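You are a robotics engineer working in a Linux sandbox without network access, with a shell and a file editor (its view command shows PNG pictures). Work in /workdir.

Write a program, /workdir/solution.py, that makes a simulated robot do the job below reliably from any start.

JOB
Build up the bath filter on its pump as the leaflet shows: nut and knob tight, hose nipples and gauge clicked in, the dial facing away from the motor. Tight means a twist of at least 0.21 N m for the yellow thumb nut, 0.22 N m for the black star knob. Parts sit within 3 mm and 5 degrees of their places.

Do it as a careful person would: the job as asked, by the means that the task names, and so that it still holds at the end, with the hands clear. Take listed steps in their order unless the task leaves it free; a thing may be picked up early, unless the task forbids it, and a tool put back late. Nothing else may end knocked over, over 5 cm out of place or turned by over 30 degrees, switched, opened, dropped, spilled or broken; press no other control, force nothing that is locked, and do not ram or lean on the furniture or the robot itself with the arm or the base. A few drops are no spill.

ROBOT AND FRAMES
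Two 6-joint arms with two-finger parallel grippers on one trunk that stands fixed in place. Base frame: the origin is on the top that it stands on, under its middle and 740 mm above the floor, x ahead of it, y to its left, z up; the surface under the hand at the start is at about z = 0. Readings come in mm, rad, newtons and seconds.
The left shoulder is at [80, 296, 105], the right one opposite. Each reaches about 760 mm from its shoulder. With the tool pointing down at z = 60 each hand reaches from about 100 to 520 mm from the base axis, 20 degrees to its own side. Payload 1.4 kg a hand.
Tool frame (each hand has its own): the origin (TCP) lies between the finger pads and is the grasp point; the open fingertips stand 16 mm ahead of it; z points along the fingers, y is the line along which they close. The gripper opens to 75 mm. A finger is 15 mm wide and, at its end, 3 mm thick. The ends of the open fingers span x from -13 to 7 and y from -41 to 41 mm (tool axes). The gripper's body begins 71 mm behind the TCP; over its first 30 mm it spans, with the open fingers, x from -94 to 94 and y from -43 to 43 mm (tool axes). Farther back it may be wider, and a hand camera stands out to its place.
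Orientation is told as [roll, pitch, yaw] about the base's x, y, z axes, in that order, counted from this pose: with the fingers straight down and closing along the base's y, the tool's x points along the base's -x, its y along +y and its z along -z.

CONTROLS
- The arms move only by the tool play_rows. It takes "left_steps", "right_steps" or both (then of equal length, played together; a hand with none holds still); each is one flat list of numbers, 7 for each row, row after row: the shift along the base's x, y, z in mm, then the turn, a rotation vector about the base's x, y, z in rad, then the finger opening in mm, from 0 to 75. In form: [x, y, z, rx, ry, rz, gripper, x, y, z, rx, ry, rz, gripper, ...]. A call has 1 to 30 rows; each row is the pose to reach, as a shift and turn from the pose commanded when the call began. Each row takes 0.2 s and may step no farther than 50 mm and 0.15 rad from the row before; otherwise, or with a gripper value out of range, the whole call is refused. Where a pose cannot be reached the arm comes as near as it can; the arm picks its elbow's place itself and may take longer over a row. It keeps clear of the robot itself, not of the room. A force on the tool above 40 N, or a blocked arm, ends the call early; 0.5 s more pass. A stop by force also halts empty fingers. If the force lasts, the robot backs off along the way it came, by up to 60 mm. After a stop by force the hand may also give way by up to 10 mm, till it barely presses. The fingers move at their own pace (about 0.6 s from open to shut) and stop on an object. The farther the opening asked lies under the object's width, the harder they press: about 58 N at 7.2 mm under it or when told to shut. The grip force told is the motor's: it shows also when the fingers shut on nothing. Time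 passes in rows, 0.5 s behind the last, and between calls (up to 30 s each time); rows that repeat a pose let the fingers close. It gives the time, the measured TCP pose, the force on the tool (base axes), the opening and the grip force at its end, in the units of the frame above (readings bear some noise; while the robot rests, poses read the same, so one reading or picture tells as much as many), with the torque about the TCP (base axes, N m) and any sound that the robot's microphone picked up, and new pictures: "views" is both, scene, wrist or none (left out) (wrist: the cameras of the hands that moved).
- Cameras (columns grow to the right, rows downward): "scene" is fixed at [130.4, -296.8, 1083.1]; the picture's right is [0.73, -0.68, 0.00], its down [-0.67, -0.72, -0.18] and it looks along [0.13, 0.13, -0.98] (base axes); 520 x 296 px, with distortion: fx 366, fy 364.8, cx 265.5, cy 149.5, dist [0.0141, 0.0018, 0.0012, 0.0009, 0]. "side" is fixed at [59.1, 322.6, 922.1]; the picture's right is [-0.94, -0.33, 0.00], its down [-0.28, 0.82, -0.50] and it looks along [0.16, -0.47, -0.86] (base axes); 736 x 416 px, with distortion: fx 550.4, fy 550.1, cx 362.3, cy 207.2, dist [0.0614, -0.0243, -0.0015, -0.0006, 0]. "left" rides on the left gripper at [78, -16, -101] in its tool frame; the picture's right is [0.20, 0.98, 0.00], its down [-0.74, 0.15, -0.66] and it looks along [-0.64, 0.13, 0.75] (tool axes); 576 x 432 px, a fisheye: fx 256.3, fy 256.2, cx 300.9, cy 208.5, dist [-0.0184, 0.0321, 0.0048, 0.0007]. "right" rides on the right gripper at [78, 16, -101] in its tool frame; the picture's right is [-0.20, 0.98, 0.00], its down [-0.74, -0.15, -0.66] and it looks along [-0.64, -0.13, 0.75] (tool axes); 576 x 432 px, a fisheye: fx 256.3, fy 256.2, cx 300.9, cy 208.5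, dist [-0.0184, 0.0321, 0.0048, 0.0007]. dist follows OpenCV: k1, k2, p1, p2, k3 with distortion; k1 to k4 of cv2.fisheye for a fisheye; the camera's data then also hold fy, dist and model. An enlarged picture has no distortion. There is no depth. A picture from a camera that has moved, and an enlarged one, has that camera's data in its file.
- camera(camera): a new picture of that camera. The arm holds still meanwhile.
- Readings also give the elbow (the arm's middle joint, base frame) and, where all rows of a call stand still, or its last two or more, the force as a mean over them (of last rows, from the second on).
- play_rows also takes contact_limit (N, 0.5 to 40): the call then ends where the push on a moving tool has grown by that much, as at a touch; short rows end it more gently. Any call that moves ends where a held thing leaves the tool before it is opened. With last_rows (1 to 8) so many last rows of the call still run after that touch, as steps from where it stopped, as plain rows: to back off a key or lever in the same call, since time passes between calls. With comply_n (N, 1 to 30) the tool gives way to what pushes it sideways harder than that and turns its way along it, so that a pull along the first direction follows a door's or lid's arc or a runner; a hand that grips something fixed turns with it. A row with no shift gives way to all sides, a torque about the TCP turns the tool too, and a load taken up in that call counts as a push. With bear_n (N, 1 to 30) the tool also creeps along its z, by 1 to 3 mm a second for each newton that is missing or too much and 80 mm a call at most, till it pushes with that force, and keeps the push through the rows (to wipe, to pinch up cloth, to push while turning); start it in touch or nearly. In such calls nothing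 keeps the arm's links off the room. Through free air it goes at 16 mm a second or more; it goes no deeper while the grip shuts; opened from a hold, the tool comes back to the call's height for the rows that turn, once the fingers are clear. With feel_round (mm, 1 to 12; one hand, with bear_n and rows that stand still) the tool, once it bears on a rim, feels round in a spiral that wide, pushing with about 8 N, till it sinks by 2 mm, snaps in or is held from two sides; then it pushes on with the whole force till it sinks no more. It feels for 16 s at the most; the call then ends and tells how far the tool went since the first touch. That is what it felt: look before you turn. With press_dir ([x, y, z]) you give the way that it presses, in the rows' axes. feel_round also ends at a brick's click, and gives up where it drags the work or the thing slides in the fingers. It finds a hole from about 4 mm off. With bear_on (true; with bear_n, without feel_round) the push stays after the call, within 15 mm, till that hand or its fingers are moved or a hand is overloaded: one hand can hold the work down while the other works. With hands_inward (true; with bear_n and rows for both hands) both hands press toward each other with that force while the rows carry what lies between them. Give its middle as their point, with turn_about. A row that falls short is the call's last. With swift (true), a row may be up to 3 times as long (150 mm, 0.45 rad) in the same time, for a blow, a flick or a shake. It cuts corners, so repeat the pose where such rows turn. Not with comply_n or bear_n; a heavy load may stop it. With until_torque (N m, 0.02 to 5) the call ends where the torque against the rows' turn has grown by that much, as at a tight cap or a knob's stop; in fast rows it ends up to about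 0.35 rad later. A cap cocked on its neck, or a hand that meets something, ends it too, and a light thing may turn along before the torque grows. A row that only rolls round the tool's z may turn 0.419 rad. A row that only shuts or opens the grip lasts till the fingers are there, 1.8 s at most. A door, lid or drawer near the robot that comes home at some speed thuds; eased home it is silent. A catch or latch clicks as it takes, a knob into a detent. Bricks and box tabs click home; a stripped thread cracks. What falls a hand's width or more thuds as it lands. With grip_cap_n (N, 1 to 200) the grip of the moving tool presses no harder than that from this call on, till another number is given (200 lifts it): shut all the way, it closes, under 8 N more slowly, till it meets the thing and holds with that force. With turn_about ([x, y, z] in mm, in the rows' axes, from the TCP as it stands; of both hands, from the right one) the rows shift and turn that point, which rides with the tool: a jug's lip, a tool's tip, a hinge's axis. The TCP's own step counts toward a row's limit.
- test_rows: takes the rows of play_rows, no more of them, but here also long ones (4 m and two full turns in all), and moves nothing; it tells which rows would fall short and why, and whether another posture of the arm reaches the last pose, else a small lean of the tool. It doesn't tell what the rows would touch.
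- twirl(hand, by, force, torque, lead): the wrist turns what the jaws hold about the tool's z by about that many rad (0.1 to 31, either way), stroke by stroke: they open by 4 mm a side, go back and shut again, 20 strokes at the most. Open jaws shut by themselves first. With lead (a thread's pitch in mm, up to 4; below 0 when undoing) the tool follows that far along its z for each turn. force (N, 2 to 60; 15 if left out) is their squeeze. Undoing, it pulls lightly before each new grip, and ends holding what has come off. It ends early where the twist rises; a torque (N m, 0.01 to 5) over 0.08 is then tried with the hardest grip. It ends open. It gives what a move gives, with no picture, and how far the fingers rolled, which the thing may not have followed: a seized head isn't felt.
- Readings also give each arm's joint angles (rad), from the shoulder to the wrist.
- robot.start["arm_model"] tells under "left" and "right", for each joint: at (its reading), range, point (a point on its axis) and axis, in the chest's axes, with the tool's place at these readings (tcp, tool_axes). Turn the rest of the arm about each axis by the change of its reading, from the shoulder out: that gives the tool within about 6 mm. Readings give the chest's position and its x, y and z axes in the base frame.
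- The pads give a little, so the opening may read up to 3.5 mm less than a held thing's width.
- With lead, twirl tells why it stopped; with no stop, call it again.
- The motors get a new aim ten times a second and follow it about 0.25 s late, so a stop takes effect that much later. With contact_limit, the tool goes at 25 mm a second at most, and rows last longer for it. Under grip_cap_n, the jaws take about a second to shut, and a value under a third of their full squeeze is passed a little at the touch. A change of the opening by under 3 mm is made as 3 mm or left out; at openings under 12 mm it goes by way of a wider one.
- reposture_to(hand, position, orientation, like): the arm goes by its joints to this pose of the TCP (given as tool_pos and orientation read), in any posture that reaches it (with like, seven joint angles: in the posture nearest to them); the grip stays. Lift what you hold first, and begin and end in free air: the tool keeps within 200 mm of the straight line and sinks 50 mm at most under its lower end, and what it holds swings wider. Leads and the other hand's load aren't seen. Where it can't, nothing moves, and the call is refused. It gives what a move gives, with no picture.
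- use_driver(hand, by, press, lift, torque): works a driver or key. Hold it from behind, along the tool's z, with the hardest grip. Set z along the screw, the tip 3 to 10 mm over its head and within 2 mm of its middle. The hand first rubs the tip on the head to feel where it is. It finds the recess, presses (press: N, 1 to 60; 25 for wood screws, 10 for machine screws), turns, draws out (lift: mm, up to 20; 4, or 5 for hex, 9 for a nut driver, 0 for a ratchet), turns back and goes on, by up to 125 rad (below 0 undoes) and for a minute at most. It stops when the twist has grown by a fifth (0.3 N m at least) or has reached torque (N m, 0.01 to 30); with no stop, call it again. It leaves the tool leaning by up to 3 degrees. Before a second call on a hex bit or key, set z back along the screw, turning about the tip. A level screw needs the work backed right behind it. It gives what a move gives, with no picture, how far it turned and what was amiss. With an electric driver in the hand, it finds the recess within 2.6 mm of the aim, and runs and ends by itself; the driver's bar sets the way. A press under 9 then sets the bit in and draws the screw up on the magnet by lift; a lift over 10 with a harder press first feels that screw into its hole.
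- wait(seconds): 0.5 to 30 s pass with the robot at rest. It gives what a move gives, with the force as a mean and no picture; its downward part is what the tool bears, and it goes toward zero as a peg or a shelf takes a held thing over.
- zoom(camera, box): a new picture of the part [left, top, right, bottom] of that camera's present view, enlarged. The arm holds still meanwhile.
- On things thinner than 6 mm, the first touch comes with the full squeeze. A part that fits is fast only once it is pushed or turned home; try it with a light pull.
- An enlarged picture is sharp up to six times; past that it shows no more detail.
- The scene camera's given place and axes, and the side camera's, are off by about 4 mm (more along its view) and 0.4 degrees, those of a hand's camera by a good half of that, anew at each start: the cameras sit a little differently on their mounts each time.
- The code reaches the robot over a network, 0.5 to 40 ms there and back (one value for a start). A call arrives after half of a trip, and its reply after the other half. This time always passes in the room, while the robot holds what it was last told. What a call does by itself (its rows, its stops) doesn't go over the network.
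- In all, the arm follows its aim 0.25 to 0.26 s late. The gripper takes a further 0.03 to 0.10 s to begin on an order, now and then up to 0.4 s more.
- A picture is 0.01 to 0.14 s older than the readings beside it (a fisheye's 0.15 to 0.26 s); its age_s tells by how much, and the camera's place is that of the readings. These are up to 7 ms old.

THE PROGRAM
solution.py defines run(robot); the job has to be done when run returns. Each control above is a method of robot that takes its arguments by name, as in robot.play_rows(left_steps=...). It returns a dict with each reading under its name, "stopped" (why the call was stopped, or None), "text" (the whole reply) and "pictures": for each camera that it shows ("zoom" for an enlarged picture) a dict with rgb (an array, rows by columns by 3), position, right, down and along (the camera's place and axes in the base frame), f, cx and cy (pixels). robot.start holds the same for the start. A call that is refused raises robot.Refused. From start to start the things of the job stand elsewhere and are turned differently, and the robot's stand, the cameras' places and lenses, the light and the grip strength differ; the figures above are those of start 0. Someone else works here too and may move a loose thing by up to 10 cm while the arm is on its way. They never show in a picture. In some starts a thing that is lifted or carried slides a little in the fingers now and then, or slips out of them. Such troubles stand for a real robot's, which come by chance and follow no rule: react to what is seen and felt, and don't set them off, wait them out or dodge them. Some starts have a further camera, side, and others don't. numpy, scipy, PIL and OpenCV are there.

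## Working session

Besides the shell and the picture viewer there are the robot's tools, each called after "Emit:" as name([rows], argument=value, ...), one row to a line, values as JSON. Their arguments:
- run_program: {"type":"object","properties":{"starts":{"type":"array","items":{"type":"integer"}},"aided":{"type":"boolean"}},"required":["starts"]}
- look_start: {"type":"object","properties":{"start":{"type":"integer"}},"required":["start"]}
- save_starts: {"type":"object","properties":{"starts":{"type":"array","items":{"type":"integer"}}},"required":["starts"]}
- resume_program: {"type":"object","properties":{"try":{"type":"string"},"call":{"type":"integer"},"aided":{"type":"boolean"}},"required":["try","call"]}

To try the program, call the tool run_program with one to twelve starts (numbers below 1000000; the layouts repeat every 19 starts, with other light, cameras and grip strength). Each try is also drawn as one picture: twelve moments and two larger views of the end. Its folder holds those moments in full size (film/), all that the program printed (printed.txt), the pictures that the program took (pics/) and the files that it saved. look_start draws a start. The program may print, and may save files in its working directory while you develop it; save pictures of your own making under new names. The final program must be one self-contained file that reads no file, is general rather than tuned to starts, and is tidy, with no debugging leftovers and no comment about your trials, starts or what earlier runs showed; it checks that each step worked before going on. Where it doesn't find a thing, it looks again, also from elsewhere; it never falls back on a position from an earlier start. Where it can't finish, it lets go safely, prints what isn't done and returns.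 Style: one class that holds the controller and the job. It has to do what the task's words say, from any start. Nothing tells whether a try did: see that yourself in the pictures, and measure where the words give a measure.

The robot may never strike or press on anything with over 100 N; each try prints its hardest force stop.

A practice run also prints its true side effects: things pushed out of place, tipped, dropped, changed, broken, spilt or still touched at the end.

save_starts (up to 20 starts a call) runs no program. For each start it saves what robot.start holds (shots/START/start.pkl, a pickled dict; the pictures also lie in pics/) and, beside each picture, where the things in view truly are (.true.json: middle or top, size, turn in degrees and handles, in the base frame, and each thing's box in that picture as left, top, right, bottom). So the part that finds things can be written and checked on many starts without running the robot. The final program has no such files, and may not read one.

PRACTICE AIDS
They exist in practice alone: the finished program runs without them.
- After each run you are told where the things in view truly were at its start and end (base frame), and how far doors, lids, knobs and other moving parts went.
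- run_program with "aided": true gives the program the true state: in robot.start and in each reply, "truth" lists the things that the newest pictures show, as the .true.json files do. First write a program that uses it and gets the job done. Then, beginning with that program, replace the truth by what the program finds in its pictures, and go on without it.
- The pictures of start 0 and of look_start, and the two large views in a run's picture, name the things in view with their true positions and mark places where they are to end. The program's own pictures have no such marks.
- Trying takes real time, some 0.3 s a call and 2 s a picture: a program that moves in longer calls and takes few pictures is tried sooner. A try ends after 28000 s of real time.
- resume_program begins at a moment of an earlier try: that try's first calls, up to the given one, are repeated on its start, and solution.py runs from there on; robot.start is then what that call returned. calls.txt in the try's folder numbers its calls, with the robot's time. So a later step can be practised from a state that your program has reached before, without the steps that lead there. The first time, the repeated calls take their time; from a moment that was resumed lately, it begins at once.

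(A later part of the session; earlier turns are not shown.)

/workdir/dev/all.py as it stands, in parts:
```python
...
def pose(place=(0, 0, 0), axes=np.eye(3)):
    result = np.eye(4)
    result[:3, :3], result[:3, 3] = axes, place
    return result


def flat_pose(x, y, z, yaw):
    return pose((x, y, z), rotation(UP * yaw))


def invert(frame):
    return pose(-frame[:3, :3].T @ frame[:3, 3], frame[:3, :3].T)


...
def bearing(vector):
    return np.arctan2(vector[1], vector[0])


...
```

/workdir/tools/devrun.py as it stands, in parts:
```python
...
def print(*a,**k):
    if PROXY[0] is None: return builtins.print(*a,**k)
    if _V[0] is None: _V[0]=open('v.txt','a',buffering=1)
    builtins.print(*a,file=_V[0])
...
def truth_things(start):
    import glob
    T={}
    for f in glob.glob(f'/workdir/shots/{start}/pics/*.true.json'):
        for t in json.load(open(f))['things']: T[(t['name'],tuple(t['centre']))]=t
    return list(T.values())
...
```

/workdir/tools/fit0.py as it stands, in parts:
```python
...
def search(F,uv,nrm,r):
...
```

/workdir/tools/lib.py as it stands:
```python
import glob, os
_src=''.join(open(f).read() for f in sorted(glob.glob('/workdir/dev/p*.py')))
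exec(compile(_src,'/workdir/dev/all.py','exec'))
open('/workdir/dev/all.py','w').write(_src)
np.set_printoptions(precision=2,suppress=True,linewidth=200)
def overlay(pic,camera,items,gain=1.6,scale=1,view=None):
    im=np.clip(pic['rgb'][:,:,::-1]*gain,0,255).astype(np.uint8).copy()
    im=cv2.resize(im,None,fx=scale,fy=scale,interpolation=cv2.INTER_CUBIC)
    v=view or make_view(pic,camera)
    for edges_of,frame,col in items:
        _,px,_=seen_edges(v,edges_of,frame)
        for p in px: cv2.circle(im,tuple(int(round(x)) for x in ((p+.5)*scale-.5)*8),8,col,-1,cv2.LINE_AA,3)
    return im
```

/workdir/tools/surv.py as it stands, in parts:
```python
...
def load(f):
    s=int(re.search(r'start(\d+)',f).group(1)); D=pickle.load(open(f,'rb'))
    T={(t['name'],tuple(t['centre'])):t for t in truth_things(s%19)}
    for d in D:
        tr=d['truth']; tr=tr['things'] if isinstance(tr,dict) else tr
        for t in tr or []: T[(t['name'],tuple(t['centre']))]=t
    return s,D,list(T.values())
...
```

```bash
cd /workdir; cat dev/p5_builder.py
```

```text
CLEAR = 5.5
TIGHT = 25.0
FEW_EDGES = 40
SURE = 0.6
RESTING = (0.0, -0.9, 2.1, 1.2, 0.0, 0.0)
LOOK_NOISE = np.diag([0.7, 0.7, 0.7, 0.0025, 0.0025, 0.0025]) ** 2


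class Builder:
    """Controls the two arms and does the job."""

    def __init__(self, robot):
        self.robot = robot
        self.troubles = (RuntimeError, ValueError, IndexError, cv2.error, robot.Refused)
        self.state = {key: value for key, value in robot.start.items() if key != "pictures"}
        self.lens = {name: {key: value for key, value in picture.items() if key != "rgb"} | {
            "size": picture["rgb"].shape[1::-1]} for name, picture in robot.start["pictures"].items()}
        self.foot = {hand: np.r_[robot.start["arm_model"][hand]["point"][0][:2], 0.0] for hand in HANDS}
        self.base = {hand: pose(self.foot[hand]) for hand in HANDS}
        self.mount = {hand: invert(self.reading(hand)) @ camera_pose(self.lens[hand]) for hand in HANDS}
        self.aimed = {hand: self.reading(hand) for hand in HANDS}
        self.opening = dict.fromkeys(HANDS, OPEN)
        self.load = dict.fromkeys(HANDS)
        # Unknowns of each arm (nine of its joints, six of its camera, five of its base), then three of the pump.
        own = [0.022] * 6 + [0.0012, 0.002, 0.006] + [2.2] * 3 + [0.005] * 3 + [6, 4, 1.5, 0.006, 0.009]
        shared = [0] * 15 + [0, 0, 1.5, 0.006, 0.02]
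        self.errors = np.zeros(43)
        self.doubt = np.diag(np.square(own + own + [12, 9, 0.03]))
        self.doubt[:40, :40] += np.kron(np.ones((2, 2)), np.diag(np.square(shared)))
        self.pump = None
        self.leaflet = None
        self.scene_error = np.eye(4)
        self.parts = []
        self.refuted = []
        self.bare = np.zeros(len(SPOTS), bool)
        self.shunned = {hand: [] for hand in HANDS}
        self.steps = list(STEPS)
        self.calibrated = set()
        self.clicked = False

    # Where the arms truly are

    def reading(self, hand):
        axes = Rotation.from_euler("xyz", self.state[hand + "_orientation"]).as_matrix()
        return pose(self.state[hand + "_tool_pos"], axes @ np.diag([-1.0, 1.0, -1.0]))

    @staticmethod
    def unknowns(hand):
        return 20 * HANDS.index(hand) + np.arange(20)

    def joint_error(self, hand, joints):
        return joint_errors(joints) @ self.errors[self.unknowns(hand)[:9]]

    def joints(self, hand):
        read = inverse(pose(self.foot[hand]), self.reading(hand), nearest=True)
        return read + self.joint_error(hand, read)

    def tool(self, hand):
        return forward(self.base[hand], self.joints(hand))[0]

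    def as_read(self, hand, tool):
        joints = inverse(self.base[hand], tool, nearest=True)
        joints[1:4] += max(0.42 - joints[2], 0) * np.array([-0.5, 1, -0.5])
        read = joints - self.joint_error(hand, joints)
        return forward(pose(self.foot[hand]), joints - self.joint_error(hand, read))[0]

    def eye(self, hand):
        """The hand's camera in its tool frame."""
        return nudged(self.mount[hand], self.errors[self.unknowns(hand)[9:15]])

    def camera(self, hand):
        return self.tool(hand) @ self.eye(hand)

    def width(self, hand):
        return self.state[hand + "_grip_width"]

    # Moving

    def call(self, control, **arguments):
        reply = getattr(self.robot, control)(**arguments)
        self.state.update({key: value for key, value in reply.items() if key != "pictures"})
        self.clicked |= any(sound in (reply.get("heard") or "") for sound in ("snap", "click"))
        return reply

    def play(self, hand, poses, opening=None, pace=45.0, spin=0.14, still=0, **options):
        """Goes through the poses in straight lines. Gives why it was stopped, or None."""
        if opening is not None:
            self.opening[hand] = float(np.clip(opening, 0, OPEN))
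        # Each move ends a little off at random, so only half of a small miss is counted.
        start, rows = self.reading(hand), []
        miss = step_between(start, self.aimed[hand])
        if size(miss) < 2.6:
            start = nudged(start, miss / 2)
        targets = [self.as_read(hand, tool) for tool in poses]
        targets += targets[-1:] * still
        self.aimed[hand] = targets[-1]
        while targets:
            last = rows[-1] if rows else np.zeros(6)
            step = step_between(start, targets[0]) - last
            count = int(np.ceil(max(np.linalg.norm(step[:3]) / pace, np.linalg.norm(step[3:]) / spin, 0.5)))
            rows.append(last + step / count)
            if count == 1:
                targets.pop(0)
            if not targets or len(rows) == 30 or np.linalg.norm(rows[-1][3:]) > 2.6:
                steps = np.c_[rows, np.full(len(rows), self.opening[hand])].ravel().tolist()
                stopped = self.call("play_rows", **{hand + "_steps": steps}, **options)["stopped"]
                if stopped:
                    self.aimed[hand] = self.reading(hand)
                    return stopped
                start, rows = nudged(start, rows[-1]), []
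        return None

    def settle(self, hand, tool, tolerance=1.3, tries=3, **options):
        """Goes straight to a pose and takes out what the soft joints leave."""
        for _ in range(tries):
            stopped = self.play(hand, [tool], still=2, **options)
            if stopped or size(step_between(self.tool(hand), tool)) < tolerance:
                break
        return stopped

    def grip(self, hand, opening, **options):
        rows = 2 + int(abs(opening - self.width(hand)) / 25) + 4 * (opening < self.width(hand))
        return self.play(hand, [self.tool(hand)], opening, still=rows, **options)

    # Keeping clear

    def solids(self, hand, but=None, folded=False):
        """All that this hand has to keep clear of, with the other arm as it is or folded."""
        solids = stand_solids(self.foot, 1000)
        if self.pump is not None:
            solids += bench_solids(self.pump) + pump_solids(self.pump)
        if self.leaflet is not None:
            solids += leaflet_solids(self.leaflet)
        for part in self.parts:
            if part is not but and not any(part is load for load in self.load.values()):
                solids += shape_solids(part.kind, part.pose, 0 if part.fitted else 3)
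        other = HANDS[hand == "left"]
        tool, points, _ = forward(self.base[other], RESTING if folded else self.joints(other))
        balls = np.vstack([link_probes(points), np.c_[carry(tool, [(-10, 0, -15), (-44, 0, -90), (60, 0, -110)]),
                                                     [55, 75, 45]]])
        return packed(solids + [post(pose(centre), radius + 10, -radius - 10, radius + 10) for *centre, radius in balls])

    def probes(self, hand, opening, kind=None, grip=None):
        probes = hand_probes(opening, self.mount[hand][:3, 3])
        if kind is None:
            return probes
        load = shape_probes(kind)
        return np.vstack([probes, np.c_[carry(grip, load[:, :3]), load[:, 3]]])

    def clearances(self, hand, joints, probes, solids):
        """The gaps between the arm and each solid; last, from its hand to its upper arm or its wrist to its own axis."""
        tool, points, _ = forward(self.base[hand], joints)
        balls = np.c_[carry(tool, probes[:, :3]), probes[:, 3]]
        links = link_probes(points)
        own = np.linalg.norm(balls[:, None, :3] - links[:4, :3], axis=2) - balls[:, 3:] - links[:4, 3]
        outward = (points[4] - points[0]) @ heading(joints[0]) - 25
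        return np.r_[gaps(solids, np.vstack([balls, links[3:]])), min(own.min(), outward)]

    def crowding(self, hand, tools, probes, solids):
        """How near a run of poses comes to things, the stand above all; infinite where it touches one."""
        cost, berth = 0.0, np.where(np.arange(len(solids[0]) + 1) < 6, 38, 22)
        for tool in tools:
            clear = self.clearances(hand, inverse(self.base[hand], tool), probes, solids)
            if clear.min() < CLEAR - 2.5:
                return np.inf
            cost = max(cost, (np.maximum(berth - clear, 0) ** 2).sum() / 100 + TIGHT * (clear.min() < CLEAR))
        return cost

    def strain(self, hand, tool):
        """What speaks against the posture for a pose; infinite where it is out of reach."""
        joints = inverse(self.base[hand], tool)
        room = -1 if joints is None else joint_room(joints - self.errors[self.unknowns(hand)[:6]])
        if room < 0.02:
            return np.inf
        return ((max(0.3 - room, 0) / 0.12) ** 2 + TIGHT * (room < 0.06) + (max(joints[2] - 2.55, 0) / 0.3) ** 2
                + (max(0.9 - joints[2], 0) / 0.15) ** 2 + 0.4 * joints[5] ** 2
                + sum(60 * np.exp(-((joints - other) ** 2).sum() / 0.08) for other in self.shunned[hand]))

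    def unseen(self, hand, tools, kind, frame, solids):
        """The share of a part that the solids hide from the hand's camera, for each pose of the tool."""
        eyes = np.array([carry(tool, self.mount[hand][:3, 3]) for tool in tools])
        return np.mean([blocked(solids, point, eyes) for point in carry(frame, landmarks(kind))], 0)

    def easiest(self, hand, runs, probes, solids, extra=0.0):
        """The cost and the number of the easiest of several runs of poses."""
        strains = np.array([max(self.strain(hand, tool) for tool in run) for run in runs], float) + extra
        best = (np.inf, 0)
        for k in np.argsort(strains):
            if strains[k] < best[0]:
                best = min(best, (strains[k] + self.crowding(hand, runs[k], probes, solids), k))
        return best

    def lifts(self, hand, joints, scatter):
        """Raised postures near the given one, and so many more that are scattered round it."""
        tool = forward(self.base[hand], joints)[0]
        away = tool[:3, 3] - self.foot[hand]
        yaw, reach = tool_yaw(tool), np.hypot(*away[:2])
        lean = np.arctan2(tool[:3, 2] @ heading(yaw), -tool[2, 2])
        poses = [shifted(tool, UP * rise) for rise in (40, 90, 150)]
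        poses += [pose(tool[:3, 3] + UP * rise, tool_axes(yaw, lean + more))
                  for rise, more in ((90, 0.35), (170, 0.6))]
        poses += [pose(self.foot[hand] + heading(bearing(away)) * np.clip(reach, 250, far) + UP * height,
                       tool_axes(bearing(away), tilt * DEG))
                  for far, height, tilt in ((400, 215, 30), (270, 215, 30), (400, 290, 50), (280, 330, 55))]
        postures = [inverse(self.base[hand], each) for each in poses]
        postures += [joints - (0, back, back, 0, 0, 0) for back in (0.12, 0.3)]
        postures += list(joints + np.random.default_rng(0).normal(0, 0.35, (scatter, 6)))
        return [np.clip(each, *(JOINT_RANGE + (0.09, -0.09)).T) for each in postures if each is not None]

    def route(self, hand, goal, probes, solids, margin, scatter):
        """The tool's poses along a way to the goal (joint angles) that keeps the margin, or None."""
        start = self.joints(hand)
        nodes = [start, goal] + [node for end in (start, goal) for node in self.lifts(hand, end, scatter)
                                 if self.clearances(hand, node, probes, solids).min() > margin]
        places = np.array([forward(self.base[hand], node)[0][:3, 3] for node in nodes])
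        ends = [self.clearances(hand, node, probes, solids) for node in nodes[:2]]
        lengths = 1.5 + np.maximum(np.abs(np.array(nodes)[:, None] - nodes).max(2) / 0.12,
                                   np.linalg.norm(places[:, None] - places, axis=2) / 40)
        known = {}

        def passable(a, b):
            for joints in np.linspace(nodes[a], nodes[b], int(2.5 * lengths[a, b])):
                from_ends = np.linalg.norm(forward(self.base[hand], joints)[0][:3, 3] - places[:2], axis=1)
                wanted = np.minimum(margin, np.minimum(*(end - 2 + margin * way / 120
                                                         for end, way in zip(ends, from_ends))))
                if (self.clearances(hand, joints, probes, solids) < wanted).any():
                    return False
            return True

        while True:
            total, before = dijkstra(lengths, indices=0, return_predecessors=True)
            if not np.isfinite(total[1]):
                return None
            way = [1]
            while way[0]:
                way.insert(0, before[way[0]])
            for a, b in zip(way, way[1:]):
                if not known.setdefault((a, b), (a, b) in known or passable(a, b)):
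                    lengths[a, b] = lengths[b, a] = np.inf
                    break
            else:
                return [forward(self.base[hand], joints)[0] for a, b in zip(way, way[1:])
                        for joints in np.linspace(nodes[a], nodes[b], int(lengths[a, b]) + 1)[1:]]

    def passes(self, hand, tools):
        """Whether the robot lets the arm pass the rest of itself on the way through these poses."""
        rows = [np.zeros(7)]
        for k in np.linspace(len(tools) - 1, 0, min(len(tools), 30)).astype(int)[::-1]:
            step = step_between(self.reading(hand), self.as_read(hand, tools[k]))
            turn = min(step[3:], step[3:] - 2 * np.pi * unit(step[3:]), key=lambda each: np.linalg.norm(each - rows[-1][3:6]))
            rows.append(np.r_[step[:3], turn, OPEN])
        return "would meet" not in self.robot.test_rows(**{hand + "_steps": np.ravel(rows[1:]).tolist()})["text"]

    def shun(self, hand, tool):
        self.shunned[hand].append(inverse(self.base[hand], tool, nearest=True))

    def try_travel(self, hand, tool, opening=None, then=()):
        """Takes the hand to a pose in free air. False where there is no way to it and on to the poses `then`."""
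        load = self.load[hand]
        widest = max(self.width(hand), opening or 0)
        probes = self.probes(hand, widest, *((load.kind, load.grip) if load else ()))
        goal = inverse(self.base[hand], tool)
        if goal is None:
            return False
        for margin, scatter in ((24, 0), (15, 0), (30, 60), (15, 60), (8, 0), (8, 150)):
            way = self.route(hand, goal, probes, self.solids(hand), margin, scatter)
            if way is not None and self.passes(hand, [*way, *then]):
                break
        else:
            self.shun(hand, tool)
            return False
        stopped = self.play(hand, way, opening, still=3)
        miss = step_between(self.tool(hand), tool)
        if stopped or np.linalg.norm(miss[:3]) > 25 or np.linalg.norm(miss[3:]) > 0.15:
            self.shun(hand, tool)
            raise RuntimeError(f"the {hand} arm was held up: {stopped or 'it fell short'}")
        if np.linalg.norm(miss[:3]) > 3:
            self.settle(hand, tool, 3, 2)
        return True

    def travel(self, hand, tool, opening=None, then=()):
        """Takes the hand to a pose in free air, if need be with the other arm swung aside."""
        if self.try_travel(hand, tool, opening, then):
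            return
        other = HANDS[hand == "left"]
        aside = [self.aloft(other, swing, 250, 30) for swing in (1.1, 0.8, 1.5, 0.5) if self.load[other] is None]
        if not (self.stretch(other, aside) and self.try_travel(hand, tool, opening, then)):
            raise RuntimeError(f"there is no clear way for the {hand} arm")

    def holds(self, hand):
        return abs(self.width(hand) - self.load[hand].width) < 5

    # Looking

    def look(self, hand, centre, radius):
        """An enlarged picture of a ball of space, with what the hand hides marked."""
        lens, camera = self.lens[hand], self.camera(hand)
        pixel = project(lens, camera, centre)[0]
        half = max(lens["f"] * np.arctan2(radius, np.linalg.norm(centre - camera[:3, 3])), 40)
        half = min(half, lens["size"][1] / 2)
        pixel = np.clip(pixel, half, np.array(lens["size"]) - half)
        picture = self.call("zoom", camera=hand, box=np.r_[pixel - half, pixel + half].tolist())["pictures"]["zoom"]
        view = make_view(picture, self.camera(hand))
        view.hand, view.tool = hand, self.tool(hand)
        return view

    def hide(self, view, but=None):
        """Marks what the hand and its load hide, and what the pump and the other parts hide of the part `but`."""
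        load, hulls = self.load[view.hand], hand_hulls(self.width(view.hand))
        if load is not None and load is not but and load.kind != "sleeve":
            hulls += [carry(load.grip, hull) for hull in hull_points(SHAPES[load.kind])]
        cover(view, [carry(view.tool, hull) for hull in hulls])
        if but is not None and but is not load:
            others = [part for part in self.parts if part is not but and (part.fitted or part.kind != "sleeve")
                      and not (part.kind == but.kind == "disc" and part.fitted and but.fitted)]
            view.screens = screens(pump_solids(self.pump)
                                   + [solid for part in others for solid in shape_solids(part.kind, part.pose)])

    def slopes(self, hand, point):
        """How a thing at this point seems to move with each unknown of the arm that looks at it."""
        joints = self.joints(hand)
        slopes = np.zeros((6, len(self.errors)))
        slopes[:, self.unknowns(hand)] = -np.c_[
            jacobian(self.base[hand], joints, point) @ joint_errors(joints),
            lever(point - self.camera(hand)[:3, 3]) @ both(self.tool(hand)[:3, :3]),
            lever(point - self.foot[hand])[:, :5]]
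        return slopes

    def learn(self, slopes, spread, found):
        """Takes a fit into the unknowns (a Kalman update)."""
        gain = self.doubt @ slopes.T @ np.linalg.inv(spread)
        self.errors += gain @ found.step
        self.doubt -= gain @ (spread - found.spread) @ gain.T
        for hand in HANDS:
            self.base[hand] = nudged(pose(self.foot[hand]), np.r_[self.errors[self.unknowns(hand)[15:]], 0])
        if self.pump is not None:
            x, y, turn = self.errors[-3:]
            change = shifted(swung(np.eye(4), self.pump[:3, 3], UP * turn), (x, y, 0))
            self.pump, self.scene_error, self.errors[-3:] = change @ self.pump, change @ self.scene_error, 0
            self.leaflet = None if self.leaflet is None else change @ self.leaflet
            for part in self.parts:
                part.pose = change @ part.pose

    def see_fingers(self, hand):
        """Finds how the camera sits on the hand, from the open fingers."""
        for _ in range(2):
            view = self.look(hand, carry(self.tool(hand), (0, 0, -5)), 62)
            view.camera = invert(view.tool) @ view.camera
            slopes = np.zeros((6, len(self.errors)))
            slopes[:, self.unknowns(hand)[9:15]] = -lever(-self.eye(hand)[:3, 3])
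            spread = slopes @ self.doubt @ slopes.T + np.diag([0.3] * 3 + [0.004] * 3) ** 2
            found = best_fit(view, lambda eye: finger_edges(self.width(hand)), np.eye(4), spread, 7, 0.85, 6)
            if found.support > 0.6:
                self.learn(slopes, spread, found)
                return True
        return False

    def see_pump(self, hand):
        """The pump's pose as this hand sees it from where it is, or None."""
        view = self.look(hand, carry(self.pump, (0, 0, DECK)), 115)
        self.hide(view)
        slopes = self.slopes(hand, self.pump[:3, 3])
        slopes[[0, 1, 5], [-3, -2, -1]] = 1
        spread = slopes @ self.doubt @ slopes.T + LOOK_NOISE
        doubt = np.sqrt(np.trace(spread[:3, :3]))
        standing = screens(pump_solids(np.eye(4))[3:] + [solid for part in self.parts if part.fitted for solid
                                                         in shape_solids(part.kind, invert(self.pump) @ part.pose)])
        found = best_fit(view, lambda eye: DECK_EDGES[~blocked(standing, eye, DECK_EDGES[:, :3])], self.pump, spread,
                         4 + 2 * doubt, SUPPORT["pump"], 16, min(2 + doubt / 3, 6))
        if found.support < 0.8 * SUPPORT["pump"] or found.count < 25:
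            return None
        self.learn(slopes, spread, found)
        return self.camera(hand) @ invert(view.camera) @ found.pose

    def see_loose(self, hand, part, doubt):
        """Finds a part on the bench near where it is thought to be. False where it is plainly not there."""
        kind, centre = part.kind, middle(part)
        slopes = self.slopes(hand, part.pose[:3, 3])
        spread = slopes @ self.doubt @ slopes.T + LOOK_NOISE
        search = 2 * doubt + 2 * np.sqrt(np.trace(spread[:3, :3]))
        view = self.look(hand, centre, SIZE[kind] + search)
        self.hide(view, part)
        turning = lever(part.pose[:3, 3] - centre)[:, 5] * doubt * (0.06 if kind == "knob" else 0.025)
        rolling = np.r_[0, 0, 0, part.pose[:3, 2]] * 0.02 * (kind == "gauge")
        spread += np.diag([doubt, doubt, 0, 0, 0, 0]) ** 2 * 4 + np.outer(turning, turning) + np.outer(rolling, rolling)
        if len(seen_edges(view, edges_of(kind), part.pose)[0]) < FEW_EDGES:
            return True
        found = best_fit(view, edges_of(kind), part.pose, spread, search, SUPPORT[kind], 12)
        if found.support < FAIR * SUPPORT[kind]:
            return False
        if found.support > 0.9 * SUPPORT[kind]:
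            self.learn(slopes, spread, found)
        if kind == "disc" and mirrors(view, found.pose) is not None:
            part.shiny = mirrors(view, found.pose)
        if kind == "gauge":
            found.pose = stem_turned(view, found.pose)
        part.pose = self.camera(hand) @ invert(view.camera) @ found.pose
        return True

    def see_load(self, hand):
        """Finds how the part sits in the fingers: about as it was taken, unless it has plainly slid."""
        part = self.load[hand]
        part.pose, sound = self.tool(hand) @ part.grip, SUPPORT[part.kind]
        view = self.look(hand, middle(part), SIZE[part.kind] + 10)
        self.hide(view, part)
        view.camera = invert(view.tool) @ view.camera
        pads = lever(part.taken[:3, 3] - (2, 0, 10))
        still, slid = (pads @ np.diag([slide, 0.4, slide, 0.006, pivot, 0.006]) ** 2 @ pads.T
                       for slide, pivot in ((0.7, 0.015), (4.0, 0.15)))
        found = best_fit(view, edges_of(part.kind), part.taken, still, 2.5, sound + 0.1, 4)
        if found.support < sound + 0.1:
            other = best_fit(view, edges_of(part.kind), part.taken, slid, 12, 0.9, 12)
            if other.support > max(found.support + 0.15, sound + 0.05):
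                found, part.taken = other, other.pose
        if found.support < FAIR * sound:
            return False
        part.grip = found.pose
        return True

    def see_seat(self, hand, step):
        """The place of a step's part as this hand sees it from where it is."""
        pump = self.see_pump(hand)
        return (self.pump if pump is None else pump) @ pose(step.seat)

    def see_standing(self, hand, part, seat, rises):
        """How far over its seat a part that was let go stands, or None where it is plainly not there."""
        kind = part.kind
        if kind in FITTINGS:
            rises = (*rises, *(rise for rise in (0.5, 4, 7.5) if abs(rise - rises[0]) > 1.5))
        guesses = [flat_pose(*seat[:3, 3] + UP * rise, bearing(part.pose[:3, 0])) for rise in rises]
        part.pose = guesses[0]
        view = self.look(hand, middle(part), SIZE[kind] + 14)
        self.hide(view, part)
        if len(seen_edges(view, edges_of(kind), part.pose)[0]) < FEW_EDGES:
            return rises[0]
        spread = np.diag([0.7, 0.7, 1.5, 0.012, 0.012, {"knob": 0.35, "gauge": 0.15}.get(kind, 0.001)]) ** 2
        fits = [best_fit(view, edges_of(kind), guess, spread, 2, SUPPORT[kind], 2 if kind == "disc" else 8)
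                for guess in guesses]
        found = max(fits, key=lambda each: each.support + 0.04 * (each is fits[0]))
        if found.support < FAIR * SUPPORT[kind]:
            return None
        part.pose = found.pose
        return found.pose[2, 3] - seat[2, 3]
```

```bash
cd /workdir; cat dev/p6_plan.py dev/p9_job.py
```

```text
    # Planning

    def plan_pick(self, hand, kind, frame, way, solids):
        """The cost and the turn about the vertical at which a part is easiest to see and take at a place."""
        turns = (0.0,) if kind in FITTINGS else TURNS
        runs = [[holding(frame, way.grip, turn, rise) for rise in (0, hover(kind))] for turn in turns]
        hidden = self.unseen(hand, [run[1] for run in runs], kind, frame, solids)
        cost, best = self.easiest(hand, runs, self.probes(hand, way.gape), solids, 6 * hidden)
        return cost, turns[best]

    def plan_fit(self, hand, step, way, solids):
        """The cost and the turn about the vertical at which a part is easiest to bring to its seat."""
        lowest = max(76 - step.seat[2], 0) if step.kind == "disc" else 0
        turns = FINE_TURNS if step.kind in FITTINGS else TURNS
        runs = [[holding(self.pump @ pose(step.seat), way.grip, turn, rise) for rise in (lowest, entry(step) + 14)]
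                for turn in turns]
        askew = np.abs(turns - np.pi) * (step.kind == "gauge")
        cost, best = self.easiest(hand, runs, self.probes(hand, way.gape), solids, askew)
        return cost, turns[best]

    def neighbours(self, part):
        """All that stands on the bench beside a part."""
        return packed(stand_solids(self.foot) + bench_solids(self.pump)[1:] + pump_solids(self.pump)
                      + ([] if self.leaflet is None else leaflet_solids(self.leaflet))
                      + [solid for other in self.loose() if other is not part
                         for solid in shape_solids(other.kind, other.pose)])

    def spots(self, part, centre):
        """Free places on the bench for a part, those near a point first."""
        solids = self.neighbours(part)
        room = np.array([gaps(solids, np.r_[place + 8 * UP, SIZE[part.kind]][None]).min() for place in SPOTS])
        on_bench = (np.abs(carry(invert(self.pump), SPOTS)[:, :2]) < (320, 540)).all(1)
        order = np.argsort(np.linalg.norm(SPOTS - centre, axis=1) - 3 * np.minimum(room, 45))
        return [SPOTS[k] for k in order if room[k] > 15 and on_bench[k] and self.bare[k]]

    def takes(self, part, frame, options):
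        """The plans to take a part at a place, the cheapest first, from options of (cost, hand, grasp)."""
        solids, plans = {hand: self.solids(hand, part, folded=True) for hand in HANDS}, []
        for cost, hand, way in options:
            more, turn = self.plan_pick(hand, part.kind, frame, way, solids[hand])
            if more < np.inf:
                plans.append(SimpleNamespace(cost=cost + more, part=part, hand=hand, way=way, turn=turn, spot=None))
        return sorted(plans, key=lambda each: each.cost)

    def ferries(self, part, ways, onward, headings):
        """Plans to lay a part down at a place from which one of the `onward` options can take it."""
        picks = self.takes(part, levelled(part), [(3.0, hand, way) for hand in HANDS for way in ways])[:8]
        solids, plans = {hand: self.solids(hand, part, folded=True) for hand in HANDS}, []
        foot = self.foot[min(onward, key=lambda each: each[0])[1]]
        reach = 520 if picks and picks[0].way.lean > 45 else 370
        for count, place in enumerate(self.spots(part, foot + reach * unit((middle(part) - foot) * (1, 1, 0)))[:50]):
            if not picks or count >= 6 and len(plans) >= 4:
                break
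            for turn in headings if part.kind in FITTINGS else (0,):
                spot = resting(part.kind, *place[:2], bearing(place - foot) + turn * DEG)
                for then in self.takes(part, spot, onward)[:1]:
                    for pick in picks:
                        cost = self.plan_pick(pick.hand, part.kind, spot, pick.way, solids[pick.hand])[0]
                        if cost < np.inf:
                            plans.append(SimpleNamespace(**vars(pick) | {"cost": pick.cost + cost + then.cost,
                                                                         "spot": spot}))
        return plans

    def plan(self, step, parts):
        """Which part to take, and how; with a `spot` where it first has to be laid down anew."""
        kind = step.kind
        fits = [(self.plan_fit(hand, step, way, self.solids(hand, folded=True))[0], hand, way)
                for hand in HANDS for way in TO_FIT[kind]]
        fits = [each for each in fits if each[0] < np.inf]
        if not fits:
            raise RuntimeError(f"no arm can get to the place of the {step.name}")
        least, fitter, _ = min(fits, key=lambda each: each[0])
        plans = [plan for part in parts for plan in self.takes(part, levelled(part), fits)]
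        relay = [(least + 20, fitter, way) for way in TO_CARRY[kind][::2]]
        for enough, ways, onward, headings in ((10, TO_CARRY[kind], fits, (0, -35, 35, -70, 70)),
                                               (22, TO_FREE[kind], fits, (0, -35, 35, -70, 70)),
                                               (99, TO_CARRY[kind] + TO_FREE[kind], relay, range(0, 360, 30))):
            if not any(plan.cost < least + enough for plan in plans):
                plans += [plan for part in parts for plan in self.ferries(part, ways, onward, headings)]
        for plan in plans:
            plan.cost -= least
        return min(plans, key=lambda each: each.cost, default=None)

    def outlets(self, part):
        """The free shifts along the bench that give a part more room or an easier reach, each with its gain."""
        solids, points = self.neighbours(part), carry(levelled(part), shape_probes(part.kind)[:, :3])
        for way in map(heading, TURNS[::2]):
            shifts = np.outer(np.arange(0, 91, 15), way)
            room = np.array([gaps(solids, np.c_[points + shift, 0 * points[:, 0]]).min() for shift in shifts])
            reach = np.min([np.linalg.norm(middle(part) + shifts - foot, axis=1) for foot in self.foot.values()], 0)
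            ease = np.minimum(room, 45) / 2 - np.abs(reach - np.clip(reach, 220, 500)) / 3
            for k in (3, 4, 6):
                if room[:k + 1].min() > min(room[0], 8) - 1 and ease[k] > ease[0] + 2:
                    yield ease[k] - ease[0], shifts[k]

    def plan_drag(self, part):
        """How the shut fingertips can slide a flat part out of a tight or far place, or None.

        They either press on its top, or reach over it and rake it by its far edge.
        """
        top = carry(levelled(part), UP * ANCHOR.get(part.kind, 0)) * (1, 1, 0) + UP * HEIGHT[part.kind]
        (ahead, behind), plans = DRAG_AT[part.kind], []
        for hand in HANDS:
            probes, solids = self.probes(hand, 0), self.solids(hand, part, folded=True)
            for gain, shift in self.outlets(part):
                ways = [22 * UP + 15 * unit(shift), *np.linspace(0, shift, 7), shift + 35 * UP]
                for rakes, point, yaw, choice in ((False, top + ahead * unit(shift), top - self.foot[hand], PRESSING),
                                                  (True, top - behind * unit(shift) - 6 * UP, -shift, RAKING)):
                    tools = [touching(point, axes) for axes in rotation(UP * bearing(yaw)) @ choice]
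                    runs = [[shifted(tool, way) for way in ways] for tool in tools if self.strain(hand, tool) < np.inf]
                    cost, best = self.easiest(hand, runs, probes, solids)
                    if cost < np.inf:
                        plans.append(SimpleNamespace(cost=cost / 2 - gain, hand=hand, run=runs[best], shift=shift,
                                                     rakes=rakes))
        plans = sorted(plans, key=lambda each: each.cost)[:8]
        for plan in plans:
            options = [(0.0, plan.hand, way) for way in TO_FREE[part.kind]]
            picks = self.takes(part, shifted(levelled(part), plan.shift), options)
            plan.cost += min([pick.cost for pick in picks] + [30]) / 2
        return min(plans, key=lambda each: each.cost, default=None)

    def plan_turn(self, step, part, wanted):
        """How to take hold of a part that stands in its place, and how much of a wanted turn that allows."""
        seat, count = carry(self.pump, step.seat), round(abs(wanted) / (5 * DEG))
        yaws = bearing(part.pose[:3, 0]) + np.copysign(5 * DEG, wanted) * np.arange(72)
        shortfall = np.arange(count, -1, -1) * (1.0 if step.kind == "gauge" else 0.4)
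        shortfall[:min(count, 3)] = np.inf
        plans = []
        for hand in HANDS:
            solids = self.solids(hand, part, folded=True)
            for rank, (width, tips, lean, starts) in enumerate(TO_TURN[step.kind]):
                by_rim, probes = starts == (0, 180), self.probes(hand, width + 10)
                if by_rim and count < 3:
                    continue
                runs = [[pinch(seat, seat[2] + tips + rise, yaw, lean * DEG) for rise in (0, 24)] for yaw in yaws]
                costs = np.array([self.easiest(hand, [run], probes, solids)[0] for run in runs])
                costs += 8 * self.unseen(hand, [run[1] for run in runs], step.kind, pose(seat), solids)
                for start in np.array(starts or range(0, 360, 5)) // 5:
                    along = np.maximum.accumulate(np.roll(costs, -start)[:count + 1]) + shortfall
                    plans.append(SimpleNamespace(
                        cost=along.min() + 0.5 * rank + 2 * (hand not in self.calibrated), hand=hand,
                        width=width, tips=tips, lean=lean * DEG, yaw=yaws[start],
                        turn=wanted * along.argmin() / count if count else wanted,
                        last=along.argmin() == count and not by_rim))
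        best = min(plans, key=lambda each: each.cost)
        if best.cost == np.inf:
            raise RuntimeError(f"no hand can get at the {step.name} in its place")
        return best

    # The job

    def recover(self):
        """Lays down what is held, gets the arms out of the way and looks the bench over anew."""
        for hand in HANDS:
            part = self.load[hand]
            if part is not None and not self.holds(hand):
                self.load[hand] = None
                self.parts = [other for other in self.parts if other is not part]
            if self.load[hand] is None and self.state[hand + "_finger_force"] > 3:
                self.grip(hand, self.width(hand) + 10)
            if self.tool(hand)[2, 3] < 200:
                self.play(hand, [shifted(self.tool(hand), 20 * UP)], pace=15)
            if self.load[hand] is not None:
                self.lay_aside(hand)
            self.fold(hand)
        self.note(self.overview())

    def lay_aside(self, hand):
        part, solids = self.load[hand], self.solids(hand)
        part.grip = part.taken = part.way.grip
        for place in self.spots(part, self.foot[hand] + (340, 0, 0))[:60]:
            for turn in range(0, 360, 30) if part.kind in FITTINGS else (0,):
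                spot = resting(part.kind, *place[:2], bearing(place - self.foot[hand]) + turn * DEG)
                if self.plan_pick(hand, part.kind, spot, part, solids)[0] < 8:
                    return self.put_down(hand, spot)
        raise RuntimeError(f"there is no place to lay the {part.kind} down")

    def do(self, step):
        """Does one step of the leaflet, anew where something goes wrong."""
        part = None
        for left in range(5, -1, -1):
            try:
                if left < 5:
                    self.recover()
                part = part or self.set_in(step)
                if step.kind in PITCH:
                    self.screw(step, part)
                elif step.kind in FITTINGS:
                    self.push_home(step, part)
                return
            except self.troubles as trouble:
                print(f"{step.name}: {trouble}")
                if not left:
                    raise

    def build(self):
        try:
            self.survey()
            while self.steps:
                self.do(self.steps[0])
                self.steps.pop(0)
        except self.troubles as trouble:
            print(f"Not done: {', '.join(step.name for step in self.steps)} ({trouble})")
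        for hand in HANDS:
            try:
                if self.load[hand] is not None:
                    self.lay_aside(hand)
                self.fold(hand)
            except self.troubles as trouble:
                print(f"The {hand} arm is not put away: {trouble}")


def run(robot):
    Builder(robot).build()
```

```bash
cd /workdir; cat dev/p8_handle.py
```

```text
    # Handling the parts

    def refute(self, part):
        self.refuted.append(part)
        self.parts = [other for other in self.parts if other is not part]

    def confirm(self, hand, part, doubt):
        if not self.see_loose(hand, part, doubt):
            self.refute(part)
            raise RuntimeError(f"the {part.kind} is not where it was")
        part.score = 1.0

    def overlook(self, hand, part, yaw, opening):
        """Goes where the hand's camera looks steeply down on a part, if there is such a place."""
        options = [(turn, lean) for turn in wrapped(TURNS[::3]) for lean in (5, 20, 35, 45)]
        tools = [pose(middle(part), tool_axes(yaw + turn, lean * DEG)) @ pose((-25 - 0.8 * lean, 0, -80))
                 for turn, lean in options]
        solids = self.solids(hand, part)
        extra = 15 * self.unseen(hand, tools, part.kind, part.pose, solids) + np.abs(options) @ (1.5, 0.12)
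        cost, best = self.easiest(hand, [[tool] for tool in tools], self.probes(hand, OPEN), solids, extra)
        return cost < TIGHT and self.try_travel(hand, tools[best], opening)

    def pick(self, plan):
        """Takes a part from the bench. False where a closer look calls for another plan."""
        hand, part, way = plan.hand, plan.part, plan.way

        def target(rise):
            return holding(levelled(part), way.grip, plan.turn, rise)

        def suits():
            cost = self.easiest(hand, [[target(0), target(high)]], self.probes(hand, way.gape), self.solids(hand, part))[0]
            return cost < np.inf and not (part.shiny and self.steps[0].matt)

        high, doubt = hover(part.kind), 6
        self.use(hand)
        hidden = self.unseen(hand, [target(high)], part.kind, part.pose, self.solids(hand, part))[0]
        if (hidden > 0.2 or part.kind in FITTINGS) and self.overlook(hand, part, tool_yaw(target(0)), way.gape):
            self.confirm(hand, part, doubt)
            doubt = 1
        if not (suits() and self.try_travel(hand, target(high), way.gape, [target(0)])):
            return False
        for doubt, rise in ((doubt, high - 21), (1, 0)):
            self.confirm(hand, part, doubt)
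            if not suits():
                return False
            if not self.passes(hand, [target(0)]):
                self.shun(hand, target(0))
                return False
            if self.settle(hand, target(rise), pace=15) or size(step_between(self.tool(hand), target(rise))) > 6:
                self.shun(hand, target(0))
                raise RuntimeError(f"the hand does not get down to the {part.kind}")
        self.grip(hand, 0, grip_cap_n=SQUEEZE[part.kind])
        part.grip, part.width, part.gape = invert(self.tool(hand)) @ part.pose, way.width, way.gape
        part.grip[1, 3] -= carry(part.grip, UP * way.at)[1]
        part.way, part.taken, self.load[hand] = way, part.grip, part
        self.check_hold(hand)
        self.play(hand, [shifted(self.tool(hand), 25 * UP)], pace=15)
        self.check_hold(hand)
        return True

    def check_hold(self, hand):
        if not self.holds(hand):
            raise RuntimeError(f"the {self.load[hand].kind} is not held")

    def let_go(self, hand, rise):
        part = self.load[hand]
        part.pose = self.tool(hand) @ part.grip
        self.grip(hand, part.gape)
        self.load[hand] = None
        self.play(hand, [shifted(self.tool(hand), UP * rise)], pace=20, still=2)

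    def put_down(self, hand, spot):
        part = self.load[hand]
        cost, turn = self.plan_pick(hand, part.kind, spot, part, self.solids(hand))
        if cost == np.inf:
            raise RuntimeError(f"the {part.kind} cannot be laid down as it is held")
        self.travel(hand, holding(spot, part.grip, turn, 25), then=[holding(spot, part.grip, turn)])
        self.check_hold(hand)
        self.settle(hand, holding(spot, part.grip, turn, 0.8), 2.0, 2, pace=10)
        self.let_go(hand, hover(part.kind))
        part.pose = spot

    def drag(self, part):
        """Slides a part some way along the bench toward a better place. False where that can't be done."""
        plan = self.plan_drag(part) if part.kind in DRAG_AT else None
        if plan is None:
            return False
        hand, anchor = plan.hand, UP * ANCHOR.get(part.kind, 0)
        planned = carry(part.pose, anchor)
        self.use(hand)
        self.fold(hand)
        self.grip(hand, 0, grip_cap_n=25)
        if self.try_travel(hand, shifted(plan.run[0], 15 * UP), then=plan.run):
            for tool, doubt in zip(plan.run, (6, 1)):
                self.confirm(hand, part, doubt)
                moved = carry(part.pose, anchor) - planned
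                self.settle(hand, shifted(tool, moved + UP), 2, 2, pace=10)
            if plan.rakes:
                self.play(hand, [shifted(plan.run[-2], moved)], pace=5)
            else:
                self.play(hand, [self.tool(hand)] * 8 + [shifted(self.tool(hand), plan.shift)], pace=5,
                          bear_n=3, press_dir=[0, 0, -1])
            self.play(hand, [shifted(self.tool(hand), 35 * UP)], pace=15)
            self.fold(hand)
            before, part.pose, part.score = middle(part), shifted(part.pose, plan.shift), SURE
            self.note(self.overview())
            if any(np.linalg.norm(middle(other) - before) < 12 for other in self.loose()):
                self.shun(hand, plan.run[1])
        return True

    def fetch(self, step):
        """Gets a step's part into the hand that can fit it, and gives that hand."""
        for _ in range(10):
            parts = self.locate(step)
            plan = self.plan(step, parts)
            if (plan is None or plan.cost > 2 * TIGHT) and self.drag(parts[0]):
                continue
            if plan is None:
                break
            if self.pick(plan):
                if plan.spot is None:
                    return plan.hand
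                self.put_down(plan.hand, plan.spot)
        raise RuntimeError(f"the {step.name} cannot be taken up")

    def aim(self, hand, step):
        """Brings the held part just over the rod or its port. Gives its seat as seen from there, and its turn."""
        part = self.load[hand]
        cost, turn = self.plan_fit(hand, step, part, self.solids(hand))
        if cost == np.inf:
            raise RuntimeError(f"the {step.name} cannot be fitted as it is held")
        self.travel(hand, holding(self.pump @ pose(step.seat), part.grip, turn, entry(step) + 14))
        for tolerance in (0.0, 1.4, 1.8, 2.2, 2.6, 3.0):
            self.check_hold(hand)
            seat, seen = self.see_seat(hand, step), self.see_load(hand)
            target = holding(seat, part.grip, turn, entry(step))
            miss = step_between(self.tool(hand) @ part.grip, target @ part.grip)
            if seen and np.linalg.norm(miss * (1, 1, 0.3, 25, 25, 0)) < tolerance:
                return seat, turn
            self.settle(hand, target, tries=2)
        raise RuntimeError(f"the {step.name} cannot be lined up")

    def lower(self, hand, step, seat, turn):
        """Lowers the held part over the rod, as far as it goes or the hand can follow. False where it catches."""
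        part, solids = self.load[hand], self.solids(hand)
        probes = self.probes(hand, part.gape)
        targets = (holding(seat, part.grip, turn, rise) for rise in np.arange(LOOSE[step.kind], entry(step), 2))
        target = next((each for each in targets if self.easiest(hand, [[each]], probes, solids)[0] < np.inf), None)
        if target is None:
            return False
        stopped = self.play(hand, [target], pace=6, still=2, contact_limit=20)
        self.check_hold(hand)
        return not stopped and self.tool(hand)[2, 3] < target[2, 3] + 3.5

    def insert(self, hand, step, seat, turn):
        """Lowers the held fitting's plug into its port till it touches. False where it stands on the rim."""
        grip, lag = self.load[hand].grip, np.zeros(6)
        for count, rise in enumerate(LOOSE[step.kind] - np.array([0, 1, 4.5, 8, 11.5])):
            target = holding(seat, grip, turn, rise)
            stopped = self.play(hand, [target], pace=3, still=2)
            miss = step_between(self.tool(hand), target)
            lag += miss
            if stopped or self.clicked or lag[2] < (-2.5 if count else -7):
                break
        if not stopped:
            self.play(hand, [nudged(self.tool(hand), -0.7 * lag)], pace=6)
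        self.check_hold(hand)
        return rise - miss[2] < LOOSE[step.kind] + 3.5

    def set_in(self, step):
        """Fetches a step's part and lets it go on the rod or in its port."""
        hand = self.fetch(step)
        part, self.clicked = self.load[hand], False
        for offset in ((0, 0), (0, 0), (1.3, 0), (-1.3, 0), (0, 1.3), (0, -1.3)):
            seat, turn = self.aim(hand, step)
            if (self.insert if step.kind in FITTINGS else self.lower)(hand, step, seat @ pose((*offset, 0)), turn):
                break
            self.play(hand, [holding(seat, part.grip, turn, entry(step) + 6)], pace=10)
        else:
            raise RuntimeError(f"the {step.name} does not go onto its place")
        top = entry(step) + 8 - (self.tool(hand) @ part.grip)[2, 3] + seat[2, 3]
        self.let_go(hand, max(top, 25))
        part.fitted = True
        expected = (0, -8) if step.kind == "disc" and step.seat[2] > 60 else (STANDING.get(step.kind, 0),)
        rise = self.see_standing(hand, part, self.see_seat(hand, step), expected)
        if rise is None or rise < -4 or rise > LOOSE[step.kind] + 4:
            self.refute(part)
            raise RuntimeError(f"the {step.name} is not in its place")
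        return part

    # Screwing and pushing home

    @staticmethod
    def over(seat, plan, turn, rise):
        """The tool's pose on a standing part, some way into the planned turn."""
        return pinch(seat[:3, 3], seat[2, 3] + plan.tips + rise, plan.yaw + turn, plan.lean)

    def sweep(self, seat, plan, start, end, **options):
        """Swings the tool about the part's axis from one (turn, rise) to another."""
        count = int(abs(end[0] - start[0]) / 0.135) + 2
        return self.play(plan.hand, [self.over(seat, plan, *each) for each in np.linspace(start, end, count)[1:]],
                         **options)

    def straddle(self, step, part, plan):
        """Brings the open fingers round a standing part. Gives its seat as seen from there and its height over it."""
        hand, seat = plan.hand, self.pump @ pose(step.seat)
        rise, facing = part.pose[2, 3] - seat[2, 3], bearing(part.pose[:3, 0])
        self.use(hand)
        self.travel(hand, self.over(seat, plan, 0, rise + 24), plan.width + 10)
        seat = self.see_seat(hand, step)
        rise = self.see_standing(hand, part, seat, (rise,))
        if rise is None:
            raise RuntimeError(f"the {step.name} is not seen in its place")
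        if step.kind == "gauge":
            plan.yaw += wrapped(bearing(part.pose[:3, 0]) - facing)
        if self.settle(hand, self.over(seat, plan, 0, rise), pace=10):
            raise RuntimeError(f"the hand met something on its way down to the {step.name}")
        return seat, rise

    def screw(self, step, part):
        """Screws a nut or knob down, stroke by stroke, till it stops at its seat, and then tightens it."""
        plan = self.plan_turn(step, part, -140 * DEG)
        hand, width, stops = plan.hand, plan.width, 0
        seat, rise = self.straddle(step, part, plan)
        for stroke in range(1, int(60 / max(abs(plan.turn), 0.5))):
            self.grip(hand, 0, grip_cap_n=32)
            if abs(self.width(hand) - width) > 5:
                raise RuntimeError(f"the {step.name} is not between the fingers")
            sunk = max(rise + PITCH[step.kind] * plan.turn / (2 * np.pi), 0)
            options = {"until_torque": 0.45, "spin": 0.035} if stops else {"until_torque": 0.3}
            stopped = self.sweep(seat, plan, (0, rise - 0.5), (plan.turn, sunk - 0.5), still=2, **options)
            turned = wrapped(tool_yaw(self.tool(hand)) - plan.yaw - plan.turn / 2) + plan.turn / 2
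            stops, rise = (stops + 1, rise) if stopped else (0, sunk)
            self.grip(hand, width + 10)
            self.sweep(seat, plan, (turned, rise), (0, rise), still=2)
            if stopped or stroke % 5 == 0:
                seat = self.see_seat(hand, step)
                seen = self.see_standing(hand, part, seat, (rise,))
                rise = rise if seen is None else max(seen, 0)
            if stops >= 2 and rise < 1.6:
                self.play(hand, [shifted(self.tool(hand), 25 * UP)], pace=15)
                return
            if stops >= 4:
                break
            if size(step_between(self.tool(hand), self.over(seat, plan, 0, rise))) > 2.5:
                self.settle(hand, self.over(seat, plan, 0, rise), tries=1)
        raise RuntimeError(f"the {step.name} does not screw down")

    def askew(self, step, part):
        """The turn that a fitting still needs: the gauge's dial has to face away from the motor."""
        return wrapped(bearing(-self.pump[:3, 0]) - bearing(part.pose[:3, 0])) if step.kind == "gauge" else 0.0

    def push_home(self, step, part):
        """Takes a fitting anew from above, turns it where it has to face a way, and pushes till it clicks."""
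        for _ in range(7):
            if self.clicked and abs(self.askew(step, part)) < 3.5 * DEG:
                return
            plan = self.plan_turn(step, part, self.askew(step, part))
            hand, last = plan.hand, plan.last
            seat, rise = self.straddle(step, part, plan)
            turn = self.askew(step, part) if last else plan.turn
            self.grip(hand, 0, grip_cap_n=55)
            if turn:
                self.sweep(seat, plan, (0, rise), (turn, rise), spin=0.09)
                self.settle(hand, self.over(seat, plan, turn, rise), 1.5, 2)
                part.pose = swung(part.pose, seat[:3, 3], UP * turn)
            for force in (24, 30) if last else ():
                if not self.clicked:
                    self.play(hand, [self.tool(hand)], still=12, bear_n=force, press_dir=[0, 0, -1])
            self.grip(hand, plan.width + 10)
            self.play(hand, [shifted(self.tool(hand), 26 * UP)], pace=15, still=2)
            if self.see_standing(hand, part, self.see_seat(hand, step), (0 if last else rise,)) is None:
                raise RuntimeError(f"the {step.name} is not seen in its place")
        raise RuntimeError(f"the {step.name} does not click in")
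```

```bash
cd /workdir/tools; export OMP_NUM_THREADS=1; cat > t_leaf.py <<'E'
from devrun import *
import __main__,glob,re
class Refused(Exception): pass
__main__.Refused=Refused
for d in sorted(glob.glob('/workdir/runs/0[23][0-9]_start*')):
    cps=sorted(glob.glob(d+'/cp*.pkl'),key=lambda f:int(re.search(r'cp(\d+)',f).group(1)))
    if not cps: continue
    s=int(re.search(r'start(\d+)',d).group(1))
    try: b=pickle.load(open(cps[0],'rb'))['b']
    except Exception as e: continue
    if b.get('pump') is None: continue
    L=b.get('leaflet')
    T=[t for t in truth_things(s%19) if t['name']=='filter leaflet']
    H=[t for t in truth_things(s%19) if t['name']=='fittings holder']
    tr=''
    if T:
        t=T[0]; c=t['centre']; f=flat_pose(c[0],c[1],0,(t['yaw']+90)*DEG)@pose((-97,0,0)); r=invert(b['pump'])@f; tr='true %s %.0f'%(r[:2,3].round(),np.degrees(bearing(r[:3,0])))
    if L is None: print(d[-14:],s%19,'none',tr); continue
    r=invert(b['pump'])@L
    print(d[-14:],s%19,r[:2,3].round(),'%.0f'%np.degrees(bearing(r[:3,0])),tr)
E
timeout 500 python t_leaf.py
```

```text
ns/020_start11 11 [186. 203.] -9 true [160. 107.] -9
ns/021_start11 11 [186. 203.] -9 true [171. 108.] -9
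ns/022_start11 11 [186. 203.] -9 true [160. 107.] -9
ns/022_start14 14 [165.  14.] 0 true [158.  -4.] 0
ns/022_start16 16 [187.  25.] 1 true [175.  33.] 1
ns/023_start11 11 [186. 203.] -9 true [160. 107.] -9
ns/023_start16 16 [187.  25.] 1 true [175.  33.] 1
uns/024_start0 0 [189. -73.] -4 true [178. -71.] -4
uns/024_start1 1 [177. 106.] 1 
ns/024_start10 10 [198.   1.] -1 
ns/024_start13 13 [194. -19.] 0 
ns/024_start15 15 [198.  56.] -2 
ns/024_start17 17 [196.  88.] 2 
ns/024_start18 18 [188.  -7.] 3 
uns/024_start3 3 [181.  20.] -1 true [182.  24.] -1
uns/024_start4 4 [185. -57.] -1 true [190. -62.] -1
uns/024_start6 6 [202. -26.] -1 true [188. -37.] -1
uns/024_start8 8 [194.  81.] 2 
uns/024_start9 9 [191. -50.] -0 true [182. -59.] -1
ns/026_start19 0 [185. -70.] -4 true [195. -84.] -4
ns/026_start20 1 [175. 101.] 0 
ns/026_start21 2 [205.  19.] 1 true [207.  25.] 1
ns/026_start22 3 [180. -63.] -1 true [181.  25.] -1
ns/026_start23 4 [190. -52.] -1 true [178. -53.] -1
ns/026_start24 5 [194.   5.] 2 true [198.   1.] 3
ns/026_start25 6 [200. -26.] -1 true [198. -28.] -1
ns/026_start28 9 [187. -54.] -0 true [187. -49.] -1
ns/026_start29 10 [196. -58.] 0 
ns/026_start31 12 [199.  49.] 2 true [188.  23.] 2
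ns/026_start36 17 [192.  93.] 2 
ns/026_start37 18 [191. -12.] 3 
ns/027_start19 0 [185. -70.] -4 true [193. -76.] -3
ns/027_start20 1 [175. 101.] 0 
ns/027_start21 2 [205.  20.] 1 true [205.  22.] 2
ns/027_start22 3 [180. -63.] -1 true [178.  17.] -2
ns/027_start23 4 [190. -52.] -1 true [183. -53.] -1
ns/027_start24 5 [195.   5.] 2 true [190.   3.] 3
ns/027_start25 6 [200. -26.] -1 true [207. -17.] 0
ns/027_start28 9 [187. -54.] 0 true [190. -40.] 0
ns/027_start29 10 [196. -57.] 0 
ns/027_start31 12 [199.  49.] 2 true [202.  22.] 2
ns/027_start36 17 [192.  93.] 3 
ns/027_start37 18 [191. -12.] 3 
ns/028_start38 0 [184. -71.] -5 true [188. -77.] -4
ns/028_start42 4 [188. -58.] -1 true [185. -50.] -1
ns/028_start45 7 [213. -69.] -4 true [203. -63.] -4
ns/028_start46 8 [195.  82.] 4 
ns/028_start49 11 [169. 112.] -9 true [169.  92.] -10
ns/028_start50 12 [201.  34.] 3 true [187.  17.] 2
ns/028_start51 13 [195. -63.] 0 
ns/028_start52 14 [165.  13.] -0 true [163.  15.] -0
ns/028_start53 15 [198.  51.] -1 
ns/028_start54 16 [186.  17.] 1 true [172.  40.] 2
ns/029_start26 7 [212. -69.] -4 true [205. -75.] -4
ns/029_start45 7 [213. -69.] -4 true [203. -63.] -4
uns/029_start7 7 [213. -69.] -4 true [207. -68.] -4
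s/030_start102 7 [211. -65.] -4 true [213. -66.] -3
ns/030_start26 7 [212. -69.] -4 true [211. -69.] -3
ns/030_start45 7 [213. -69.] -4 true [209. -64.] -4
ns/030_start64 7 [213. -64.] -4 true [214. -71.] -3
uns/030_start7 7 [213. -69.] -4 true [211. -68.] -4
ns/030_start83 7 [210. -69.] -4 true [217. -68.] -3
ns/031_start26 7 [212. -69.] -4 true [205. -75.] -4
ns/031_start45 7 [213. -69.] -4 true [203. -63.] -4
ns/031_start64 7 [213. -64.] -4 true [213. -81.] -5
uns/031_start7 7 [213. -69.] -4 true [207. -68.] -4
s/032_start121 7 [213. -69.] -4 true [210. -63.] -4
ns/032_start57 0 [184. -79.] -4 true [183. -69.] -4
ns/032_start58 1 [173. 108.] 0 
ns/032_start59 2 [203.  17.] 1 true [213.  21.] 1
ns/032_start60 3 [182.   2.] -0 true [184.  20.] -1
ns/032_start62 5 [192.   3.] 4 true [193.   8.] 3
ns/032_start63 6 [203. -24.] -1 true [200. -23.] -1
ns/032_start66 9 [188. -47.] 0 true [198. -48.] -1
ns/032_start67 10 [200.   2.] 0 
ns/032_start71 14 [171.  16.] 1 true [158.  20.] 1
ns/032_start74 17 [193.  92.] 2 
ns/032_start75 18 [ 193. -164.] 1 
```

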